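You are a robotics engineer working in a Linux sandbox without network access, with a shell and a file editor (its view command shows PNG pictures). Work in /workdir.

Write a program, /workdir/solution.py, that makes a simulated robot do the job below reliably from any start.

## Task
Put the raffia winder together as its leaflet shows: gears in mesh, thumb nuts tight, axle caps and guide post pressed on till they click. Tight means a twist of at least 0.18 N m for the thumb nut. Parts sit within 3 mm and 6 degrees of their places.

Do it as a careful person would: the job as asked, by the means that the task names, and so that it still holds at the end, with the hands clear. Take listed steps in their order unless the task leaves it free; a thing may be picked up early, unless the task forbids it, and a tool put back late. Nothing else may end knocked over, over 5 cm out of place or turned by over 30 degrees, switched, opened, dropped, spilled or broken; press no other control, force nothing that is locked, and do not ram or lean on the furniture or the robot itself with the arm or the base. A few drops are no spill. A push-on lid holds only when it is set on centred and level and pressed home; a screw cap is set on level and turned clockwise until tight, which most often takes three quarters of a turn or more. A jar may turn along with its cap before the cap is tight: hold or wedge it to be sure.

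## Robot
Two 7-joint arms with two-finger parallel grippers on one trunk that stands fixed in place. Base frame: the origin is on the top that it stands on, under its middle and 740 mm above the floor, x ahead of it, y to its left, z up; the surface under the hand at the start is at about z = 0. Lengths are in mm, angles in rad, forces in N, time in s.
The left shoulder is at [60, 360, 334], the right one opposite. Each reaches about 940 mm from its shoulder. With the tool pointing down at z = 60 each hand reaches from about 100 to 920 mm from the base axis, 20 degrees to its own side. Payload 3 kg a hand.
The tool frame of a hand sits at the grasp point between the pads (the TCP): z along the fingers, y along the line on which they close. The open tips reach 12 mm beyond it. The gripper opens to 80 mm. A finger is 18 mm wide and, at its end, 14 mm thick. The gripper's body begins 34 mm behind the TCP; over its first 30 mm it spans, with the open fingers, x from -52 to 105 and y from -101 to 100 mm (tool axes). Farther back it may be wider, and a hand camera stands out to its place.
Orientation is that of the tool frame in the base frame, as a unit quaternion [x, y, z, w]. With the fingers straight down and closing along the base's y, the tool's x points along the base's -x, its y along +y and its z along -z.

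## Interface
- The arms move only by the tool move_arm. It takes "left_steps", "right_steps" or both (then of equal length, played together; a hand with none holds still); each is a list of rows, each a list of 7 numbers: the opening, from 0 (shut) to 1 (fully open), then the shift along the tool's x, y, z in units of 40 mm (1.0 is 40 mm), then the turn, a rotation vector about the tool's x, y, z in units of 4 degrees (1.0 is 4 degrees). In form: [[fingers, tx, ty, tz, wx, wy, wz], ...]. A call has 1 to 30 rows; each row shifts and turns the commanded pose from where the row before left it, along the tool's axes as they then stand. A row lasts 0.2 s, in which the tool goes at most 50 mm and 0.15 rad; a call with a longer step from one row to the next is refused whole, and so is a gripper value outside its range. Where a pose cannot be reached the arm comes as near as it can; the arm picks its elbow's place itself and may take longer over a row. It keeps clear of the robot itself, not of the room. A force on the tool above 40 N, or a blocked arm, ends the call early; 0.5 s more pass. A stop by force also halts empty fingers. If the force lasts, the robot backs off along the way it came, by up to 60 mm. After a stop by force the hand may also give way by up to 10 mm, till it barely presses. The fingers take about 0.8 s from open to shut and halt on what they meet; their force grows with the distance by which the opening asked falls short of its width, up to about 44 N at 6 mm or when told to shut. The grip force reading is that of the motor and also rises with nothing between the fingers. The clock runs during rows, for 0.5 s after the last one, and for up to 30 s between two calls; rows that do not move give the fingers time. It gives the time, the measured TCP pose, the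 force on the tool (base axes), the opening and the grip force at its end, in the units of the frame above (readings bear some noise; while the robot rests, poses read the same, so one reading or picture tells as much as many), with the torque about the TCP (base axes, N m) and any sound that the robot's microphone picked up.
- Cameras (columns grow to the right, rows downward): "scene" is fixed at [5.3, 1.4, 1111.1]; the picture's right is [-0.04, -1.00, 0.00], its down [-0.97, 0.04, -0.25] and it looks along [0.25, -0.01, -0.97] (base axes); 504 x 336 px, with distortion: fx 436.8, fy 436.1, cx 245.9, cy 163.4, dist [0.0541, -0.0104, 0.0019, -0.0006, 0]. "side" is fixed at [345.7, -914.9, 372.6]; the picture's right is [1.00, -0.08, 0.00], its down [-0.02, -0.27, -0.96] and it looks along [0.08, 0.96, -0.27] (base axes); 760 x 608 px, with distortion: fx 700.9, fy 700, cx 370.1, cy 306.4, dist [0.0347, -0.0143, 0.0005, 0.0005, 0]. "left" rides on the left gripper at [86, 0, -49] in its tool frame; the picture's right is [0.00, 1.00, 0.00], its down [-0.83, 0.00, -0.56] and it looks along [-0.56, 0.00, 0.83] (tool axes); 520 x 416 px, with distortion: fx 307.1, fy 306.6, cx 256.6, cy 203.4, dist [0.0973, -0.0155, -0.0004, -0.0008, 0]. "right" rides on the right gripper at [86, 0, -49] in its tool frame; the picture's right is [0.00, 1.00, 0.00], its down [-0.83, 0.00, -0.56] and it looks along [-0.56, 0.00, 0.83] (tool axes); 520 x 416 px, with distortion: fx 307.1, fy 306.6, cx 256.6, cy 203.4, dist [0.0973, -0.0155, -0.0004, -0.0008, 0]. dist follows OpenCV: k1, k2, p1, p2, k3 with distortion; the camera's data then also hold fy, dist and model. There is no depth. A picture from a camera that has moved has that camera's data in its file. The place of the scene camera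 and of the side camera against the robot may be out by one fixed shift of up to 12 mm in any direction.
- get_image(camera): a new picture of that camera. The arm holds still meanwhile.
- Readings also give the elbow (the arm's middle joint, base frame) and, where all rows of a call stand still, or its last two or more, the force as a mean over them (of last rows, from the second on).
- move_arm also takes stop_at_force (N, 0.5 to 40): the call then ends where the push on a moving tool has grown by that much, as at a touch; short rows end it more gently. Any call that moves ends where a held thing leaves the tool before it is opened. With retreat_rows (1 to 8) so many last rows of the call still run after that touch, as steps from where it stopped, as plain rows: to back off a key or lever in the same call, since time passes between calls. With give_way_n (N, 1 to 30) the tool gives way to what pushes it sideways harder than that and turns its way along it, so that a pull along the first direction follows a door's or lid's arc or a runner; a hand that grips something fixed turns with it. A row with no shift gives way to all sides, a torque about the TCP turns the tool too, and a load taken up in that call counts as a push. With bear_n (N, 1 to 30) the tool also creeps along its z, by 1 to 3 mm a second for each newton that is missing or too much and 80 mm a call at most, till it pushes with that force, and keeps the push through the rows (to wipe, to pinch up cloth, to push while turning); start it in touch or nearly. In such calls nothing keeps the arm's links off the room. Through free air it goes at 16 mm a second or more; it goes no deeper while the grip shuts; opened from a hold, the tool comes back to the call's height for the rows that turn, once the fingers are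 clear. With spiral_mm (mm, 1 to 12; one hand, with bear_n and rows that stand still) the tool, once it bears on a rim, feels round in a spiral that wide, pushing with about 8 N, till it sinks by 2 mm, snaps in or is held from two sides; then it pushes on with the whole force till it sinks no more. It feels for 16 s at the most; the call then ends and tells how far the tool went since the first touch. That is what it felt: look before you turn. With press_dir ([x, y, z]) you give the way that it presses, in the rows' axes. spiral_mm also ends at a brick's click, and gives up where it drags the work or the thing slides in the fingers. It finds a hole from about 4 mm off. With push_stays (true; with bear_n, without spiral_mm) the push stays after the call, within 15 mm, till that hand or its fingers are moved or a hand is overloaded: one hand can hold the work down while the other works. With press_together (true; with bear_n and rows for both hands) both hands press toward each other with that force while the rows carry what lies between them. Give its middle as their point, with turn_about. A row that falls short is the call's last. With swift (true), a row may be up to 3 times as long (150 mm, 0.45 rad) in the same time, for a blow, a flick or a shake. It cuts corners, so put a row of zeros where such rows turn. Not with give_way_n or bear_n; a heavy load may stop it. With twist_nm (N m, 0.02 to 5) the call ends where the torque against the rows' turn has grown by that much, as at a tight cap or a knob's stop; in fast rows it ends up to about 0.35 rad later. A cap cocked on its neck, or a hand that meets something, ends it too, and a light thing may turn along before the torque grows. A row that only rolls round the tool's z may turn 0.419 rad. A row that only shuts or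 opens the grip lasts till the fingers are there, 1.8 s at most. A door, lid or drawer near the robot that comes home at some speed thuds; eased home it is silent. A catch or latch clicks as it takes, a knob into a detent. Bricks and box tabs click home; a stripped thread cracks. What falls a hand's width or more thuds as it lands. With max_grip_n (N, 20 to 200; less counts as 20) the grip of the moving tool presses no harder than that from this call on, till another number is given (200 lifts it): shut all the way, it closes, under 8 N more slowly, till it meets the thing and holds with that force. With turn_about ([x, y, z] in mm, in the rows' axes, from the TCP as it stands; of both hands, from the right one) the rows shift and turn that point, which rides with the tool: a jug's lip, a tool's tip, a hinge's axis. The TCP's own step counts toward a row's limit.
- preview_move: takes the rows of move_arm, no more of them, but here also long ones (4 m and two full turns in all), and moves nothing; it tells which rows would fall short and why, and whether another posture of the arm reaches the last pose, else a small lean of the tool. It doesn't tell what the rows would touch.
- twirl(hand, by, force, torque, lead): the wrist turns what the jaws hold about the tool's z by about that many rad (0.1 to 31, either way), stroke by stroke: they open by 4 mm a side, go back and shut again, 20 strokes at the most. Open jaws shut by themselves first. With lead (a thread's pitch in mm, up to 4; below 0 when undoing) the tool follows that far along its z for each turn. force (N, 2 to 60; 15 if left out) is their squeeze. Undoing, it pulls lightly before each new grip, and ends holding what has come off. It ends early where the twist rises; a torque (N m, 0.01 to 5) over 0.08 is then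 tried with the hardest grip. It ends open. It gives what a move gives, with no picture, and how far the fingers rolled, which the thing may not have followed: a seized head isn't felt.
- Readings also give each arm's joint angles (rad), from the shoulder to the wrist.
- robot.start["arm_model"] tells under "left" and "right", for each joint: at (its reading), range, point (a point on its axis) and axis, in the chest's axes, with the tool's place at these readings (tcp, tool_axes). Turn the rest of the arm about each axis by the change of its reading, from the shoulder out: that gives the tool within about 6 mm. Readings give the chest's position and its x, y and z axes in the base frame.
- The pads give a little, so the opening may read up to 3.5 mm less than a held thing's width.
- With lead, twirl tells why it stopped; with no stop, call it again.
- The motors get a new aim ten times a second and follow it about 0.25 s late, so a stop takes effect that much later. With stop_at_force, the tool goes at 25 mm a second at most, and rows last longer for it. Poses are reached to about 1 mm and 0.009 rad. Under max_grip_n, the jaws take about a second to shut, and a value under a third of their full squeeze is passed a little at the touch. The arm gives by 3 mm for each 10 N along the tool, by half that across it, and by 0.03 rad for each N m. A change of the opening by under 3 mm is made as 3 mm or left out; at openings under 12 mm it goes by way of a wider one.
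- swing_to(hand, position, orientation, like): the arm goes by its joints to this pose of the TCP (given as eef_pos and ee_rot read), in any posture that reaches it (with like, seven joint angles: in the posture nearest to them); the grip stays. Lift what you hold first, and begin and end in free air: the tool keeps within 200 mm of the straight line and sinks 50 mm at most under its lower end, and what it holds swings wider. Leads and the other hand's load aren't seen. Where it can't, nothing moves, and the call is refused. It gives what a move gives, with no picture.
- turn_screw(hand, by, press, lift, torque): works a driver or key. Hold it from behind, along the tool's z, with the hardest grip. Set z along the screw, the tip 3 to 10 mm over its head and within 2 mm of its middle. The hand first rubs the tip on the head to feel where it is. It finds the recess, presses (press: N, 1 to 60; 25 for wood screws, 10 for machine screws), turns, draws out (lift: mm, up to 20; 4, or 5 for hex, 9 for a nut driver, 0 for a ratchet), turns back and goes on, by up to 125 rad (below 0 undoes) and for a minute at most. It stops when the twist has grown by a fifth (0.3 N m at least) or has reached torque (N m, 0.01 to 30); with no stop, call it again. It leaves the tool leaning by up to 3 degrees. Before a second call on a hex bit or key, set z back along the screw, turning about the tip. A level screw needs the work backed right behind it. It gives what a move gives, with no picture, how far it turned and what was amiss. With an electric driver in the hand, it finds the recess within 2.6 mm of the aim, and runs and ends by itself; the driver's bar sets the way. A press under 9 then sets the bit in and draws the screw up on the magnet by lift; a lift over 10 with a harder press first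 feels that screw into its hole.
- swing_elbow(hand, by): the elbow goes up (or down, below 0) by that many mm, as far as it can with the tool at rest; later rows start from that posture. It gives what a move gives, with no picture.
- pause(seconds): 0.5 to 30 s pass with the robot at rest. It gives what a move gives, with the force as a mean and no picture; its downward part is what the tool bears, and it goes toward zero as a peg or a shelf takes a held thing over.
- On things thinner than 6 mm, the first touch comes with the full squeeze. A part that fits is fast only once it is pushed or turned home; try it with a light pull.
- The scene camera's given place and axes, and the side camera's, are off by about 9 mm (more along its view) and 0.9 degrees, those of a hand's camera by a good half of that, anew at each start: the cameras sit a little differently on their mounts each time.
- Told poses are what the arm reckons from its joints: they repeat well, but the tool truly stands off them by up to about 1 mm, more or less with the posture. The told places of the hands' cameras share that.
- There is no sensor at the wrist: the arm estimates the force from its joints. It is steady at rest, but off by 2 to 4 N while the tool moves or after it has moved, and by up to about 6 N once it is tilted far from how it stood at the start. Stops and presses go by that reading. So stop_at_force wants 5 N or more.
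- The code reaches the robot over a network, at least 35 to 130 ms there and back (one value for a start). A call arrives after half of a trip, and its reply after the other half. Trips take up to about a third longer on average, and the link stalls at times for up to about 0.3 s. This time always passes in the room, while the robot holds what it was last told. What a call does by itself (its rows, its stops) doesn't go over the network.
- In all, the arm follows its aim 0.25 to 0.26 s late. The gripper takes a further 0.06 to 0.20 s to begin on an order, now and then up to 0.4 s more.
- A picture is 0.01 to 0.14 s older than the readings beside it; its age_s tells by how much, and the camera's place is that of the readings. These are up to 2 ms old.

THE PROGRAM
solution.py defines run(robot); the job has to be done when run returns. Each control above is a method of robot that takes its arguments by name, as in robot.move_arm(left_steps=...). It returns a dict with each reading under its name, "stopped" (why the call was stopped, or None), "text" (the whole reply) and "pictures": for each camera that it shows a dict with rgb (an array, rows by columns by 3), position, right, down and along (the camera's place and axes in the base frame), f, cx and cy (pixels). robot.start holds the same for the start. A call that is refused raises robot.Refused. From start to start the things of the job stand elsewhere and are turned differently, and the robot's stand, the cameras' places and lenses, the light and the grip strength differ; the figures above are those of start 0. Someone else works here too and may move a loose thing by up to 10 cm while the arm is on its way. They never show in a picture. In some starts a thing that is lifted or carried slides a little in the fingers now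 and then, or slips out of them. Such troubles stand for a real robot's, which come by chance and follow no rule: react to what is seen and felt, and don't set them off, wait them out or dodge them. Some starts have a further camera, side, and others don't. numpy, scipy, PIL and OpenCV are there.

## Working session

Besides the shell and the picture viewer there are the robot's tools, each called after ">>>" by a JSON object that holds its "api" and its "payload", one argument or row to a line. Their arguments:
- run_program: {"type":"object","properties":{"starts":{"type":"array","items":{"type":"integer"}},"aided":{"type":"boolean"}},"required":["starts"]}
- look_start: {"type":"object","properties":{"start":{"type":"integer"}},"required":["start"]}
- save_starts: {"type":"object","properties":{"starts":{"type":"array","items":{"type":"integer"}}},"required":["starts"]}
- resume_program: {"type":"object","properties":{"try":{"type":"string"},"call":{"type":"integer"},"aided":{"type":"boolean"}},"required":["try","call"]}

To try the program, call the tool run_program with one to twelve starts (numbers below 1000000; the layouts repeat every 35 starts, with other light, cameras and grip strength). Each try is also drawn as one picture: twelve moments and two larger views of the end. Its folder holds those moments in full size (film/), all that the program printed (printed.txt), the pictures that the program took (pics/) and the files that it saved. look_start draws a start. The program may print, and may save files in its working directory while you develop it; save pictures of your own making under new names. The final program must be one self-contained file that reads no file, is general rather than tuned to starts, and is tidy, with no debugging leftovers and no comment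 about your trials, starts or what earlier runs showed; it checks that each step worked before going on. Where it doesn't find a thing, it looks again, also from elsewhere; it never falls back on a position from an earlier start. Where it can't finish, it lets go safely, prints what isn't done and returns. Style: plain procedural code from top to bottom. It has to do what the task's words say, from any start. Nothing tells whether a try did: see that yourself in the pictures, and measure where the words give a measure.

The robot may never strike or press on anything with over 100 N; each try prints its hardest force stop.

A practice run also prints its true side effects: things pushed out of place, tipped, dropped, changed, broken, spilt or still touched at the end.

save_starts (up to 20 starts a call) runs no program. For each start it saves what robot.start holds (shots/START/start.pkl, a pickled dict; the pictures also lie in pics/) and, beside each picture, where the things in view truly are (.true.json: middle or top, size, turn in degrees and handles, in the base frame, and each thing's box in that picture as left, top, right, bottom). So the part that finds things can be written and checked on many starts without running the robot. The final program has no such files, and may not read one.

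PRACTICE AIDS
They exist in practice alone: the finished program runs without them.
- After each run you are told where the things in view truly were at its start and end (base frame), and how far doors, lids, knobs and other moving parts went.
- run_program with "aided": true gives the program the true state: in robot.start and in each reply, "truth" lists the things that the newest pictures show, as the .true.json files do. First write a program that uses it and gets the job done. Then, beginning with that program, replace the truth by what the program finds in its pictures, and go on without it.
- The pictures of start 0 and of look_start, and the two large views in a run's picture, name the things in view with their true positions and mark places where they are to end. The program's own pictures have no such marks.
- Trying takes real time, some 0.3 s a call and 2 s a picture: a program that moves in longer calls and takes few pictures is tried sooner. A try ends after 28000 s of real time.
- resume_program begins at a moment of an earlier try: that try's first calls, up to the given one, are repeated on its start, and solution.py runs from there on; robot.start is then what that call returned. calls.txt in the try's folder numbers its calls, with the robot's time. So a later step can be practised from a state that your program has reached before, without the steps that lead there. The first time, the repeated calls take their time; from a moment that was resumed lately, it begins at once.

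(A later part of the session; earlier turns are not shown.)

```bash
cd /workdir; cat src/c_detect.py src/d_motion.py src/e_map.py
```

```text
# -------------------------------------------------------------------------------- the loose parts

def likeness(kind, tints):
    """How much each colour is that of the part, from 0 to 1."""
    saturation = np.hypot(tints[..., 0], tints[..., 1])
    if kind in GREYS:
        darkest, lightest = GREYS[kind]
        within = np.minimum(tints[..., 2] - darkest, lightest - tints[..., 2])
        return np.clip(3 - saturation / 0.12, 0, 1) * np.clip(0.5 + within / 0.2, 0, 1)
    hue, least = HUES[kind]
    off = np.abs(wrap(np.degrees(np.arctan2(tints[..., 1], tints[..., 0])) - hue))
    pale = np.clip(3.5 - saturation / 0.14, 0, 1) if kind == 'core' else 1
    return np.clip(2 * saturation / least - 1, 0, 1) * np.clip(2 - off / (12 + 1.2 / least), 0, 1) * pale


def colour_match(view, kind, pose, others):
    _, _, bottom, top, radius = solids(kind, -3.6)[0]
    points = np.vstack([ring(0, 0, z, r)[0] for z, r in
                        ((top, radius - 1.8), ((bottom + top) / 2, radius), (bottom, radius - 1.8))])
    points = placed(pose, points[~behind_shape(kind, points, local(pose, view['camera'][0]))])
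    points = points[in_sight(view, points, others)]
    return likeness(kind, sample(view['tints'], project(view, points)[None])).mean() if len(points) else 0


def table_map(view):
    """The view laid flat on the table: the places of its cells, their edges and colours, and which it shows."""
    eye, axes = view['camera']
    corners = mesh([-0.85, 0.85], [-0.68, 0.68], [1]) @ axes.T
    corners = eye + corners * eye[2] / np.maximum(-corners[:, 2:], 0.6)
    xs, ys = (np.arange(corners[:, i].min(), corners[:, i].max(), CELL) for i in (0, 1))
    tones, known = flatten(view, view['tones'], xs, ys, 0)
    return dict(places=mesh(xs, ys, [0]).reshape(len(xs), len(ys), 3), edges=grain(tones) * known[..., None],
                tints=flatten(view, view['tints'], xs, ys, 0)[0], known=known)


def peaks_of(response, table, least):
    """The places of the table at which a response peaks, the strongest first."""
    peaks = (response == cv2.dilate(response, np.ones((11, 11)))) & (response > least)
    return table['places'][peaks][np.argsort(-response[peaks])]


def on_ray(eye, point, height):
    """The point at a height that the eye sees in the direction of the given one."""
    return eye + (point - eye) * (eye[2] - height) / (eye[2] - point[2])


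def standing_hints(view, table, kind):
    """Poses at which the view shows a circle or a patch of colour that could be the top of a standing part."""
    eye, (_, _, _, top, radius) = view['camera'][0], solids(kind, -2)[0]
    scale = eye[2] / (eye[2] - top)
    if not 1 < scale < 2.5:
        return []
    size = int((radius + 8) * scale / CELL)
    dx, dy = np.mgrid[-size:size + 1, -size:size + 1] * CELL / scale
    out, angle = np.hypot(dx, dy), np.arctan2(dx, dy)
    face = ((out < radius) & (out > 0.8 * radius - 3)).astype(np.float32)
    colour = (likeness(kind, table['tints']) * table['known']).astype(np.float32)
    if 'teeth' in SHAPES[kind]:
        around = ((out > radius + 5) & (out < radius + 8)).astype(np.float32)
        response = cv2.filter2D(colour, -1, face / face.sum() - around / around.sum())
    else:
        radii = [radius] + [mark[3] for mark in SHAPES[kind].get('rings', []) if mark[2] == top]
        rims = sum(np.exp(-((out - r) * scale / CELL) ** 2) for r in radii)
        response = sum(cv2.filter2D(table['edges'][..., i], -1, rims / rims.sum() * wave(2 * angle))
                       for i, wave in enumerate((np.cos, np.sin)))
        response = response * np.minimum(0.3 + cv2.filter2D(colour, -1, face / face.sum()), 1)
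    return [upright(on_ray(eye, place, top) * [1, 1, 0]) for place in peaks_of(response, table, 0.25)[:LOOSE[kind] + 5]]


def level_at(place, things):
    """The height of the table at a place, or of the flat thing that covers it there."""
    return max([0] + [thing['pose'][0][2] + FLAT_TOPS[thing['kind']] for thing in things
                      if thing['kind'] in FLAT_TOPS and not beside(thing['kind'], thing['pose'], place)])


def fallen_hints(view, table, kind, others):
    """Poses, on the table or on a flat thing, at which the view shows a spot of a part's size and colour."""
    size = max(radius_of(kind), height_of(kind) / 2) / CELL
    colour = likeness(kind, table['tints']) * table['known']
    spots = np.dstack([colour, np.linalg.norm(table['edges'], axis=2)]).astype(np.float32)
    inner, outer = (cv2.GaussianBlur(spots, (0, 0), size * spread) for spread in (0.7, 1.8))
    levels = {0} | {thing['pose'][0][2] + FLAT_TOPS[thing['kind']] for thing in others if thing['kind'] in FLAT_TOPS}
    for peak in peaks_of((inner - outer).sum(2) * inner.prod(2) ** 0.5, table, 0.02):
        for level in levels:
            place = on_ray(view['camera'][0], peak, level + height_of(kind) / 2)
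            if level_at(place, others) == level:
                yield upright([*place[:2], level])


def yaw_trials(kind):
    if 'period' not in SHAPES[kind]:
        return [0]
    return np.arange(0, SHAPES[kind]['period'], 90 / SHAPES[kind].get('teeth', 12))


def score_of(view, kind, pose, others):
    """How sure a view makes a part's pose, from 0 to about 0.8.

    Where any attitude is possible, the edges have to be crisp as well, which those of shadows are not.
    """
    points, directions, share = edges_in(view, kind, pose, others)
    match = search_pose([view], kind, pose, np.zeros((1, 3)), others=others)[1]
    if kind in state['fallen'] and len(points):
        match = match / 2 + edge_gaps(view, placed(pose, points), directions @ pose[1].T, 2)[3].mean() / 8
    colour = colour_match(view, kind, pose, others) if kind in LOOSE else 1
    bonus = 0.1 + 1.2 / SHAPES[kind]['teeth'] if 'teeth' in SHAPES[kind] else 0
    return (match + bonus) * min(1, 0.25 + 1.25 * colour) * min(1, share / 0.8)


def best_fit(view, kind, poses, others, reach):
    """A part's best pose near one of the given ones, and its score."""
    steps = np.linspace(-reach, reach, 7 if np.linalg.norm(view['camera'][0] - poses[0][0]) > 65 * reach else 13)
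    pose, _ = max((search_pose([view], kind, pose, mesh(steps, steps, [0]), others=others) for pose in poses),
                  key=lambda found: found[1])
    pose, _ = fit_pose([view], kind, pose, np.array([3, 3, 0.2, 0, 0, 5 * (len(poses) > 1)]), others)
    return pose, score_of(view, kind, pose, others)


def examine(view, kind, pose, others):
    """A part's best pose near the given one, and its score.

    Once a part of its kind has fallen, all attitudes are tried; the one that accounts for most edges counts.
    """
    if kind not in state['fallen']:
        return best_fit(view, kind, [(pose[0], pose[1] @ turn(z=yaw)) for yaw in yaw_trials(kind)], others, 4)
    level, found = bottom_of(kind, pose), []
    for tilt in (0, *SHAPES[kind]['lies']):
        height = middle_of(kind, resting(kind, level * UP, turn(y=tilt)))[2]
        place = np.append(on_ray(view['camera'][0], middle_of(kind, pose), height)[:2], level)
        for yaws in np.arange(0, 360, 10).reshape(4, -1) if tilt % 180 else [yaw_trials(kind)]:
            poses = [resting(kind, place, turn(z=yaw) @ turn(y=tilt)) for yaw in yaws]
            found.append(best_fit(view, kind, poses, others, 3 + radius_of(kind) / 3))
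    return max(found, key=lambda fit: (fit[1] - 0.3) * len(edges_in(view, kind, fit[0], others, True)[0]) ** 0.65)


def explained(thing, other):
    """Whether the other thing takes up this thing's room, hid its middle when it was seen, or was taken for it."""
    kind, pose = thing['kind'], thing['pose']
    middle = placed(pose, [[0, 0, solids(kind)[0][3] - 1]]) if lean_of(kind, pose) < 10 else middle_of(kind, pose)[None]
    if other['kind'] in LOOSE and beside(other['kind'], other['pose'], middle)[0] < radius_of(kind) - 7 \
            and abs(bottom_of(other['kind'], other['pose']) - bottom_of(kind, pose)) < 8:
        return True
    if other['kind'] == kind:
        middle += 60 * unit(middle - thing['eye'])
    return other['kind'] != 'leaflet' and behind_shape(other['kind'], local(other['pose'], middle),
                                                       local(other['pose'], thing['eye']), 2)[0]


def merit(thing):
    """Ranks rival sightings: clear, large and near ones come first."""
    return thing['score'] + radius_of(thing['kind']) / 60 - np.linalg.norm(thing['eye'] - thing['pose'][0]) / 1500


def without_rivals(things):
    kept = []
    for thing in sorted(things, key=merit, reverse=True):
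        if not any(explained(thing, other) for other in kept):
            kept.append(thing)
    return kept


def sightings(view, kinds, others):
    """The parts of these kinds that a view may show, apart from the other things."""
    table, found = table_map(view), []
    for kind in kinds:
        poses = standing_hints(view, table, kind)
        if kind in state['fallen']:
            poses += fallen_hints(view, table, kind, others)
        things = (dict(kind=kind, pose=pose, eye=view['camera'][0]) for pose in poses)
        things = (thing for thing in things if colour_match(view, kind, thing['pose'], others) > 0.25
                  and not any(explained(thing, other) for other in others))
        for thing in itertools.islice(things, 24):
            thing['pose'], thing['score'] = examine(view, kind, thing['pose'], others)
            found += [thing] * bool(thing['score'] > DOUBTFUL)
    return found


def find_guard(views, near, others):
    """The pose, level or not, and the score that several views give the fallen guard round a place."""
    freedom, reaches, found = np.array([9, 9, 25, 12, 12, 3]), (9, 9, 7, 7, 5, 5, 4, 3, 2, 2), []
    first, blurred = softened(views[0], 2), [softened(view, 1) for view in views]
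    shifts = mesh(range(-140, 141, 4), range(-140, 141, 4), [0])
    for level, yaws in itertools.product((5, 45), np.arange(0, 360, 4).reshape(10, -1)):
        pose, _ = search_pose([first], 'guard', upright(near + level * UP), shifts, yaws)
        pose, _ = fit_pose(views[:1], 'guard', pose, freedom, reaches=reaches)
        ray = unit(pose[0] - first['camera'][0])
        pitches = np.outer(range(-15, 16, 5), unit(np.cross(ray, pose[1][:, 1])))
        pose, _ = max((search_pose(blurred, 'guard', (pose[0], turn(*pitch) @ pose[1]), np.outer(range(-30, 31), ray))
                       for pitch in pitches), key=lambda fit: fit[1])
        pose, _ = fit_pose(views, 'guard', pose, freedom, others, reaches=reaches[4:])
        found.append((pose, np.median([score_of(view, 'guard', pose, others) for view in views])))
    return max(found, key=lambda fit: fit[1])


def post_colours(view):
    """The view with a picture of how much each pixel is like the post's wooden shaft and like its pale head."""
    tints = view['tints']
    light = tints[..., 2] - cv2.GaussianBlur(tints[..., 2], (0, 0), 15)
    pale = np.clip(2 - np.hypot(tints[..., 0], tints[..., 1]) / 0.1, 0, 1) * np.clip(0.5 + light / 0.5, 0, 1)
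    return dict(view, colours=np.dstack([likeness('post', tints), pale]).astype(np.float32))


def post_match(views, heads, axes):
    """For rows of poses: how much the post's shaft and head stand out. One that lies on something gains a little."""
    contrast = np.zeros((len(heads), 2))
    for view, (channel, sign, marks) in itertools.product(views, POST_MARKS):
        along, aside = np.vstack([marks, np.multiply(marks, [1, -1])]).T[..., None]
        across = unit(np.cross(axes, heads - view['camera'][0]))
        pixels = project(view, heads[:, None] + (along - POST_HEAD) * axes[:, None] + aside * across[:, None])
        contrast[:, channel] += sign * (sample(view['colours'], pixels)[..., channel] * in_frame(view, pixels)).mean(1)
    ends = heads[:, 2:] + axes[:, 2:] * [8, -65] - [11, 7.9]
    contact = np.exp(-((ends[..., None] - [0, FLAT_TOPS['base']]) / 2.5) ** 2).sum((1, 2))
    return np.maximum(contrast / len(views) + [0.6, 0], 0).prod(1) * (1 + 0.08 * contact) / 1.6


def find_post(views, near):
    """The pose and score of the fallen post round a place: from pale spots next to wood, by ever finer trials."""
    views, steps = [post_colours(view) for view in views], range(-160, 161, 4)
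    places, likely = near + mesh(steps, steps, range(10, 91, 5)), 0
    for view in views:
        pixels = project(view, places).reshape(len(steps), -1, 2)
        fine, coarse = (sample(cv2.GaussianBlur(view['colours'], (0, 0), blur), pixels) for blur in (3, 11))
        likely += (np.minimum(coarse[..., 0], 0.1) * (fine - coarse)[..., 1] * in_frame(view, pixels)).ravel()
    ways = [UP] + [turn(z=yaw) @ turn(y=tilt) @ UP for yaw, tilt in mesh(range(0, 360, 8), (72, 87, 102))]
    heads, axes = places[np.argsort(-likely)[:600]].repeat(len(ways), 0), np.tile(ways, (600, 1))
    noise = np.random.default_rng(0).normal
    for spread in (3, 3, 2, 2, 1.2, 1.2, 0.7, 0.4, 0):
        scores = np.hstack([post_match(views, *rows) for rows in zip(np.split(heads, 8), np.split(axes, 8))])
        kept = np.argsort(-scores)[:100].repeat(40)
        heads, axes = heads[kept] + noise(0, spread, (4000, 3)), unit(axes[kept] + noise(0, spread / 60, (4000, 3)))
    tilt, yaw = np.degrees([np.arccos(axes[0, 2]), np.arctan2(axes[0, 1], axes[0, 0])])
    pose = compose((heads[0], turn(z=yaw) @ turn(y=tilt * (tilt > 10))), upright(-POST_HEAD * UP))
    flat = resting('post', middle_of('post', pose) * [1, 1, 0], turn(z=yaw) @ turn(y=SHAPES['post']['lies'][0]))
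    on_table = abs(pose[0][2] - flat[0][2]) < 6 and abs(heads[0, 2] - POST_HOLDS[0][1]) < 6
    return flat if on_table else pose, scores.max()


def fixtures(kit, leaflet):
    """The things that stand still: the kit's base and holders, the leaflet, and the robot's feet."""
    things = [('base', kit), ('stand', compose(kit, upright(POST_STAND))), ('leaflet', leaflet),
              ('wall', compose(kit, upright(WALL))), ('mast', upright([0, 0, 0]))]
    things += [('rest' if y else 'tie', compose(kit, upright([GUARD_REST[0], y, 0]))) for y in (-80, 0, 80)]
    things += [('pedestal', upright([*SHOULDER[hand][:2], 0], 0)) for hand in HANDS]
    return [dict(kind=kind, pose=pose) for kind, pose in things]


# ------------------------------------------------------------------------------- room for the arm

def other_hand(hand):
    return HANDS[1 - HANDS.index(hand)]


def tool_axes(yaw, tilt=0, roll=0):
    """The fingers point down; a positive tilt lifts the camera, and a roll lifts one finger."""
    return turn(z=yaw) @ turn(x=roll) @ turn(y=tilt) * [-1, 1, -1]


def to_polar(hand, tool):
    """Bearing and distance from the shoulder, height, and the tool's yaw from that bearing, tilt and roll."""
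    out = tool[0] - SHOULDER[hand]
    bearing = np.degrees(np.arctan2(out[1], out[0]))
    yaw, roll, tilt = Rotation.from_matrix(tool[1] * [-1, 1, -1]).as_euler('ZXY', degrees=True)
    middle = WRIST_MIDDLE * SIDE[hand]
    return np.array([bearing, np.hypot(*out[:2]), tool[0][2], wrap(yaw - bearing - middle) + middle, tilt, roll])
< truncated lines 266-382 >
...[from_polar(hand, first + (last - first) * (i + 1) / count) for i in range(count)]


def route(hand, start, goal, lean, height, near):
    """The legs of a way up to a height, across, perhaps nearer to the shoulder, and down.

    The way up and down leans with the tool and toward the shoulder by the two shares of lean.
    On the nearest way across, which passes the mast, the tool hangs straight.
    """
    ends = []
    for end in (start, goal):
        way = (1 - lean[0]) * UP - lean[0] * end[1][:, 2] + lean[1] * unit((SHOULDER[hand] - end[0]) * [1, 1, 0])
        ends.append(to_polar(hand, shifted(end, way * (height - end[0][2]) / way[2])))
    detour = [np.array([end[0], near, height, *end[3:] * (near > 300)]) for end in ends if near]
    corners = [to_polar(hand, start), ends[0], *detour, ends[1], to_polar(hand, goal)]
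    return [leg_between(hand, a, b) for a, b in zip(corners, corners[1:])]


def routes(hand, start, goal, opening, cloud, load):
    """Clear ways from one pose to another: the lowest one for each lean, with ever less room round them."""
    hanging = start[0][2] - bottom_of(load['kind'], compose(start, load['grip'])) if load else 0
    floor = 65 + max(TIPS + 5, hanging)
    heights = sorted({max(height, floor, start[0][2], goal[0][2]) for height in (0, 130, 170, 210, 260, 320, 400)})
    for margin, lean in itertools.product((15, 4, 2), ((0, 0), (0.7, 0), (0, 0.5), (0, -0.5))):
        for height, near in itertools.product(heights, (None, 430, 340, 260)):
            legs = route(hand, start, goal, lean, height, near)
            checks = [(pose, margin if 0 < i < len(legs) - 1 else 2) for i, leg in enumerate(legs) for pose in leg]
            if all((exertion(hand, pose) < [1.01, 1.03, 1.1]).all() for pose, _ in checks) and all(
                    gaps(hand, pose, opening, cloud, room, load).min() > room for pose, room in checks):
                yield [pose for leg in legs for pose in leg[::-2][::-1] + leg[-1:]] + [goal]
                break


# ----------------------------------------------------------------------------------------- moving

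def call(control, **arguments):
    """Calls one of the robot's controls and keeps the readings."""
    reply = getattr(state['robot'], control)(**arguments)
    state['reading'] = {**state['reading'], **reply}
    state['clicked'] |= any(sound in str(reply.get('heard')) for sound in ('snap', 'click'))
    return reply


def tool_pose(hand):
    reading = state['reading']
    return np.array(reading[hand + '_eef_pos'], float), Rotation.from_quat(reading[hand + '_ee_rot']).as_matrix()


def grip_width(hand):
    return state['reading'][hand + '_grip_width']


def all_things(*without):
    return [thing for thing in state['fixed'] + state['fitted'] + state['loose']
            if not any(thing is other for other in without)]


def rows_along(hand, poses, step):
    """The rows that lead from the tool's pose through the poses, at most `step` long each."""
    rows, start = [], tool_pose(hand)
    for end in poses:
        shift, spin = end[0] - start[0], turn_vector(start[1].T @ end[1])
        count = int(max(np.linalg.norm(shift), np.linalg.norm(spin) / 0.175) / step) + 1
        for i in range(count):
            axes = start[1] @ turn(*spin * i / count)
            rows.append([state['opening'][hand] / 80, *(shift @ axes / count / 40), *(spin / count / 4)])
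        start = end
    return np.array(rows).tolist()


def move(hand, poses, step=48, rest=0, **options):
    """Moves the tool through the poses and rests for some rows; gives the last reply."""
    rows = rows_along(hand, poses, step) + [[state['opening'][hand] / 80, 0, 0, 0, 0, 0, 0]] * rest
    for first in range(0, len(rows), 30):
        reply = call('move_arm', **{hand + '_steps': rows[first:first + 30]}, **options)
        if reply['stopped']:
            break
    load = state['load'][hand]
    if load and (grip_width(hand) < load['width'] / 2 or 'left the tool' in str(reply['stopped'])):
        state['load'][hand] = None
        note_fall(load['kind'], tool_pose(hand)[0])
        raise Slip(f'the {load["kind"]} slipped from the fingers')
    return reply


def note_fall(kind, place):
    """Notes that a part lies near a place in an unknown attitude, and is to be looked for next."""
    state['last seen'][kind] = place * [1, 1, 0]
    state['fallen'].add(kind)
    state['to find'].add(kind)


def set_opening(hand, opening, **options):
    state['opening'][hand] = opening
    move(hand, [], rest=1, **options)


def travel(hand, goal, opening=None):
    """Takes the tool to a pose in free air by a clear way; tells whether it got there."""
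    width = max(grip_width(hand), opening or 0)
    ways = routes(hand, tool_pose(hand), goal, width, cloud_of(all_things()), state['load'][hand])
    for poses in itertools.islice(ways, 6):
        outline_rows = rows_along(hand, poses[::-1 - len(poses) // 26][::-1], 1000)
        if 'every row is in reach' in call('preview_move', **{hand + '_steps': outline_rows})['text']:
            state['opening'][hand] = state['opening'][hand] if opening is None else opening
            state['parked'][hand] = False
            if move(hand, poses, rest=1)['stopped']:
                raise Trouble(f'the {hand} arm was stopped on its way')
            if np.linalg.norm(forearm(hand, goal)[0][-1] - state['reading'][hand + '_elbow']) > 90:
                call('swing_elbow', hand=hand, by=300)
            return np.linalg.norm(tool_pose(hand)[0] - goal[0]) < 5
    return False


def settle(hand, goal):
    """Takes out what is left between the tool's pose and the goal."""
    for _ in range(2):
        position, axes = tool_pose(hand)
        if np.linalg.norm((goal[0] - position)[:2]) > 0.8 or np.linalg.norm(turn_vector(axes.T @ goal[1])) > 0.4:
            move(hand, [goal], step=15, rest=1)


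def park(hand, busy=None):
    """Takes an arm well clear of the work and of the place where the other one is to be busy."""
    def clear(tool):
        return busy is None or np.linalg.norm((tool[0] - busy)[:2]) > 270

    if state['parked'][hand] and clear(tool_pose(hand)):
        return
    goals = [from_polar(hand, [SIDE[hand] * bearing, distance, height, 0, 0, 0])
             for bearing in (55, 35, 15, -5, -25, -135) for distance, height in ((400, 330), (340, 420), (270, 330))]
    for goal in sorted(goals, key=clear, reverse=True):
        if gaps(hand, goal, 80, cloud_of(all_things())).min() > 45 and travel(hand, goal):
            state['parked'][hand] = True
            return
    raise Trouble(f'the {hand} arm finds no way out')


def look(hand):
    """A new view from a hand's camera."""
    view = make_view(call('get_image', camera=hand)['pictures'][hand], opening=grip_width(hand))
    view.update(hand=hand, tool=compose(view['told'], inverse(state['mount'][hand])))
    return corrected(view, state['fix'][hand])


def viewpoint(target, distance, yaw, tilt=0):
    """The tool pose from which the hand's camera has the target in the middle of its picture."""
    axes = tool_axes(yaw, tilt)
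    return target - axes @ (CAMERA_PLACE + distance * CAMERA_LOOK), axes


def look_from(hand, poses):
    """A view from the first of the poses that the hand gets to, or None."""
    cloud = cloud_of(all_things())
    for pose in poses:
        if strain(hand, pose) < np.inf and gaps(hand, pose, 80, cloud, 15).min() > 15:
            park(other_hand(hand), pose[0])
            if travel(hand, pose):
                if state['opening'][hand] < 80:
                    set_opening(hand, 80)
                return look(hand)
    return None


# ------------------------------------------------------------------------ keeping track of things

def loose(kind):
    """The loose parts of a kind that are known, the surest first and no more than there can be."""
    fitted = sum(part['kind'] == kind for part in state['fitted'])
    parts = sorted((part for part in state['loose'] if part['kind'] == kind), key=lambda part: -part['score'])
    return parts[:LOOSE.get(kind, 1) - fitted]


def missing(kind):
    held = [load for load in state['load'].values() if load]
    return LOOSE.get(kind, 1) - len(loose(kind)) - sum(part['kind'] == kind for part in state['fitted'] + held)


def forget(part):
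    for name in ('loose', 'fitted'):
        state[name] = [other for other in state[name] if other is not part]
    state['last seen'][part['kind']] = part['pose'][0] * [1, 1, 0]


def on_free_table(place):
    """Whether a place lies in the kit's part of the table, and not under the base or the guard."""
    x, y, _ = local(state['kit']['right'], place)
    covers = [thing for thing in all_things() if thing['kind'] in ('base', 'guard')]
    return -400 < x < WALL[0] and abs(y) < 580 and not level_at(place, covers)


def take_in(view):
    """Brings the list of loose parts up to date with a view."""
    eye = view['camera'][0]
    for part in [part for part in state['loose'] if part['kind'] in LOOSE]:
        others = all_things(part)
        if edges_in(view, part['kind'], part['pose'], others)[2] > 0.8:
            pose, score = examine(view, part['kind'], part['pose'], others)
            nearer = np.linalg.norm(eye - pose[0]) < max(230, np.linalg.norm(part['eye'] - pose[0]))
            still_there = part['score'] > SURE and np.linalg.norm(pose[0] - part['pose'][0]) < 2
            if nearer and score < DOUBTFUL - 0.15 * still_there:
                forget(part)
            elif nearer or score > part['score']:
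                part.update(pose=pose, score=max(score, part['score'] * still_there), eye=eye)
    parts = [part for part in state['loose'] if part['kind'] in LOOSE]
    for thing in sightings(view, [kind for kind in LOOSE if loose(kind) or missing(kind)], all_things(*parts)):
        kind, pose = thing['kind'], thing['pose']
        if (bottom_of(kind, pose) > 3 or on_free_table(middle_of(kind, pose))) and not any(
                part['kind'] == kind and explained(thing, part) for part in parts):
            parts.append(thing)
    state['loose'] = [part for part in state['loose'] if part['kind'] not in LOOSE] + without_rivals(parts)
    state['loose'] = [part for part in state['loose']
                      if part['score'] > SURE + 0.1 or any(part is other for other in loose(part['kind']))]


def view_of(target, distance, side=0, tilts=(28, 42, 12, 55)):
    """A view of a place on the table, by whichever hand gets there, if possible turned to a side by that angle."""
    for hand in sorted(HANDS, key=lambda hand: np.linalg.norm(target - SHOULDER[hand])):
        bearing = to_polar(hand, upright(target))[0]
        yaws = sorted((0, -40, 40, -80, 80), key=lambda yaw: abs(yaw - side))
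        view = look_from(hand, [viewpoint(target, distance, bearing + yaw, tilt) for yaw in yaws for tilt in tilts])
        if view:
            return view
    return None


def search_long(kind):
    """Looks from three sides at once for the guard or the post, round where it was last seen."""
    for place in state['last seen'][kind] + mesh([0, -130], [0, -150, 150], [0]) @ state['kit']['right'][1].T:
        views = [view_of(place, 300)] + [view_of(place, 260, side, (0, 12, 28)) for side in (-80, 80)]
        views = [view for view in views if view]
        if len(views) > 1:
            pose, score = find_post(views, place) if kind == 'post' else find_guard(views, place, all_things())
            if score > DOUBTFUL:
                state['loose'].append(dict(kind=kind, pose=pose, score=1))
                return


def search_for(kinds):
    """Looks closely at doubtful parts, round where missing ones were last seen, and then all over the table."""
    def doubtful():
        return [part for kind in kinds for part in loose(kind) if part['score'] < SURE]

    if kinds[0] in HOMES:
        search_long(kinds[0])
        return
    last = [state['last seen'][kind] for kind in kinds if kind in state['last seen']]
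    grid = np.vstack([mesh([-260, -30], [-420, -210, 0, 210, 420], [0]), mesh([190], [-400, 400], [0])])
    grid = sorted(placed(state['kit']['right'], grid), key=lambda at: np.linalg.norm(at - last[0]) if last else at[1])
    looks = [(place, 240, side) for place in last for side in (0, -70, 70)]
    looks += [(place, distance, side) for distance, side in ((300, 0), (240, 70), (240, -70)) for place in grid]
    while True:
        part = next((part for part in doubtful() if part.get('looks', 0) < 2), None)
        if part:
            view = view_of(part['pose'][0], 190, 70 * part.get('looks', 0))
            part['looks'] = part.get('looks', 0) + 1
        elif looks and (doubtful() or any(missing(kind) for kind in kinds)):
            view = view_of(*looks.pop(0))
        else:
            return
        if view:
            take_in(view)


def set_kit(kit, leaflet):
    state['kit'] = dict.fromkeys(HANDS, kit)
    state['fixed'] = fixtures(kit, leaflet)
    state['loose'] = [dict(kind=kind, pose=compose(kit, upright(place)), score=1) for kind, place in HOMES.items()]


def survey():
    """Finds the base and the leaflet, calibrates the hand cameras and lists the loose parts."""
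    kit, _ = find_base([make_view(state['robot'].start['pictures']['scene'])], [380, 0], 400, range(-88, 90, 4))
    set_kit(kit, compose(kit, upright([150, 0, 0])))
    for hand in HANDS:
        if local(kit, tool_pose(hand)[0])[0] > WALL[0] - 110:
            move(hand, [shifted(tool_pose(hand), -80 * kit[1][:, 0])])
    views = [view for view in (view_of(place, 390) for place in placed(kit, ROUND_THE_BASE)) if view]
    kit, match = find_base(views, kit[0], 60, yaw_of(kit[1]) + np.arange(-6, 7))
    if match < 0.4:
        raise Trouble('the base is not to be seen')
    set_kit(kit, find_leaflet(views, kit))
    kits = {}
    for hand in HANDS[::-1]:
        state['fix'][hand], kits[hand], close = calibrate_hand(hand, kit)
        views += close
    views = [corrected(view, state['fix'][view['hand']]) for view in views]
    set_kit(kits['right'], find_leaflet(views, kits['right']))
    state['kit'] = kits
    for view in views:
        take_in(view)
    search_for(list(LOOSE))


def calibrate_hand(hand, kit):
    """Looks at the base from several sides; gives the camera's fix, the kit's pose and the views."""
    views = []
    for yaw, along in ((-90, 0), (-45, -40), (0, -110), (0, 110), (45, 40), (90, 0)):
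        poses = [viewpoint(placed(kit, [0, y, 30]), distance, yaw_of(kit[1]) + yaw, tilt)
                 for y in (along, along + 70 * SIDE[hand], along - 70 * SIDE[hand])
                 for distance, tilt in ((235, 0), (260, 12))]
        views.append(look_from(hand, poses))
    views = [view for view in views if view]
    fix, kit, match = calibrate(views, kit) if len(views) >= 3 else (None, None, 0)
    if match < 0.4:
        raise Trouble(f'the {hand} camera does not make out the base')
    return fix, kit, views
```

```bash
cd /workdir; sed -n 15,140p src/d_motion.py
```

```text
    """Bearing and distance from the shoulder, height, and the tool's yaw from that bearing, tilt and roll."""
    out = tool[0] - SHOULDER[hand]
    bearing = np.degrees(np.arctan2(out[1], out[0]))
    yaw, roll, tilt = Rotation.from_matrix(tool[1] * [-1, 1, -1]).as_euler('ZXY', degrees=True)
    middle = WRIST_MIDDLE * SIDE[hand]
    return np.array([bearing, np.hypot(*out[:2]), tool[0][2], wrap(yaw - bearing - middle) + middle, tilt, roll])


def from_polar(hand, polar):
    bearing, distance, height, yaw, tilt, roll = polar
    return SHOULDER[hand] * [1, 1, 0] + turn(z=bearing) @ [distance, 0, height], tool_axes(bearing + yaw, tilt, roll)


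def forearm(hand, tool):
    """Points from the wrist to the raised elbow, and the wrist's distance from the shoulder."""
    flange = placed(tool, [0, 0, -207])
    wrist = flange + 88 * tool[1] @ unit(local((flange, tool[1]), SHOULDER[hand]) * [1, 1, 0])
    span, along = np.linalg.norm(wrist - SHOULDER[hand]), unit(wrist - SHOULDER[hand])
    foot = (327 ** 2 - 393 ** 2 + span ** 2) / (2 * span)
    elbow = SHOULDER[hand] + foot * along + np.sqrt(max(327 ** 2 - foot ** 2, 0)) * unit(UP - along * along[2])
    return np.vstack([flange, wrist + np.outer([0, 0.2, 0.4, 0.7, 1], elbow - wrist)]), span


def exertion(hand, tool):
    """How much a pose takes of the arm's reach outward and inward, and of the forearm's turn; 1 is all."""
    points, span = forearm(hand, tool)
    arm = turn(z=np.degrees(np.arctan2(*(points[1] - SHOULDER[hand])[1::-1])))
    (out, _, up), (ahead, aside, down) = (points[1] - points[-1]) @ arm, tool[1][:, 2] @ arm
    bend = np.arctan2(-down, ahead) - np.arctan2(-up, out) - 0.1
    return np.array([span / SPANS[1], SPANS[0] / span, np.arctan2(abs(aside), np.sin(min(bend, 1.5))) / 1.15])


def strain(hand, tool):
    """How awkward a pose is for the arm; infinite where it is out of reach."""
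    yaw = to_polar(hand, tool)[3]
    hand_line = placed(tool, [[0, 0, 0], [0, 0, -207]])
    crowding = 235 / np.linalg.norm((hand_line - SHOULDER[other_hand(hand)])[:, :2], axis=1).min()
    hunch = 224 / np.linalg.norm((placed(tool, [0, 0, -125]) - SHOULDER[hand])[:2])
    limits = np.array([abs(yaw - WRIST_MIDDLE * SIDE[hand]) / WRIST_RANGE, crowding, hunch, *exertion(hand, tool)])
    return (yaw / 250) ** 2 + limits ** [8, 8, 40, 8, 16, 2] @ [1, 1, 4, 2, 3, 2] if limits.max() < 1 else np.inf


@functools.cache
def surface(kind):
    """Points spread over a thing, in its own frame."""
    if kind == 'wall':
        return mesh([0], range(-1000, 1001, 40), range(20, 701, 40))
    if kind == 'leaflet':
        front = np.outer(np.linspace(0, 306, 30), LEAFLET_SLOPE)
        profile = np.vstack([front, line(front[-1], [215, 0, 0], 10)[0]])
        return (profile[:, None] + mesh([0], np.linspace(-209, 209, 31), [2])).reshape(-1, 3)
    points = []
    for x, y, bottom, top, radius in solids(kind):
        step = max(8, radius / 2.5)
        points += [ring(x, y, z, radius, int(8 + radius / 2))[0] for z in np.arange(top, bottom, -1.5 * step)]
        points += [ring(x, y, top, r, int(4 + r / 2))[0] for r in np.arange(radius - step, 0, -step)]
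    points += [ring(*mark, 8)[0] for mark in SHAPES[kind].get('rings', [])]
    points += [[[0, y, top]] for y, (_, top) in PINS.items() if kind == 'base']
    for _, top, half_x, half_y in SHAPES[kind].get('blocks', []):
        points.append(mesh(*[np.linspace(-half, half, int(2 + half / 5)) for half in (half_x, half_y)], [top]))
    return np.vstack(points)


def cloud_of(things):
    """The points of all the things, and the number of the thing that each belongs to."""
    clouds = [placed(thing['pose'], surface(thing['kind'])) for thing in things]
    return np.vstack(clouds), np.repeat(np.arange(len(clouds)), [len(cloud) for cloud in clouds])


def box_gaps(points, boxes):
    """How far each point lies from the nearest of the boxes."""
    x, y, z = points.T[..., None]
    beyond = np.array([np.maximum(boxes[:, 0] - x, x - boxes[:, 1]), np.maximum(boxes[:, 2] - y, y - boxes[:, 3]),
                       np.maximum(z - boxes[:, 4], -200 - z)])
    return np.sqrt((np.maximum(beyond, 0) ** 2).sum(0).min(1))


def hand_boxes(opening):
    fingers = FINGER_BOXES + np.array([0, 0, 1, 1, 0]) * opening / 2
    return np.vstack([BODY_BOXES, fingers, fingers[:, [0, 1, 3, 2, 4]] * [1, 1, -1, -1, 1]])


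def lowest_corner(tool, boxes):
    return placed(tool, np.stack([boxes[:, [i, j, 4]] for i in (0, 1) for j in (2, 3)]))[..., 2].min()


def gaps(hand, tool, opening, cloud, below=1, load=None):
    """How far the arm and its load stay from each thing, and last from the table.

    Whatever lies more than `below` under the fingertips and the load doesn't count.
    """
    (points, owners), boxes = cloud, hand_boxes(opening)
    carried = load and compose(tool, load['grip'])
    bottom = bottom_of(load['kind'], carried) if load else np.inf
    lowest = min(lowest_corner(tool, boxes), bottom)
    near = (points[:, 2] > lowest - below) & (np.abs(points - placed(tool, [0, 0, -90])).max(1) < 190)
    found = box_gaps(local(tool, points[near]), boxes)
    if load:
        under = np.maximum(bottom - points[near, 2], 0)
        found = np.minimum(found, np.hypot(beside(load['kind'], carried, points[near]), under))
    result = np.full(owners[-1] + 2, 99.0)
    np.minimum.at(result, owners[near], found)
    high = (points[:, 2] > 110) & (np.abs(points[:, :2] - SHOULDER[hand][:2]).max(1) > 80)
    np.minimum.at(result, owners[high], cdist(points[high], forearm(hand, tool)[0]).min(1) - 68)
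    result[-1] = lowest_corner(tool, BODY_BOXES)
    return result


def pose_cost(hand, tool, opening, cloud):
    """How awkward and how cramped a pose is; infinite where it won't do."""
    cost = strain(hand, tool)
    if cost == np.inf:
        return cost
    room = gaps(hand, tool, opening, cloud)
    return cost + (30 / room ** 2).sum() if room.min() > 0.5 else np.inf


def leg_between(hand, first, last):
    """Closely spaced poses on an arc round the shoulder."""
    bearing, outward, rise, yaw, tilt, roll = last - first
    length = np.linalg.norm([np.radians(bearing) * max(first[1], last[1]), outward, rise])
    count = int(np.ceil(max(length / 23, np.linalg.norm([bearing + yaw, tilt, roll]) / 4) - 0.02))
    return [from_polar(hand, first + (last - first) * (i + 1) / count) for i in range(count)]


def route(hand, start, goal, lean, height, near):
```

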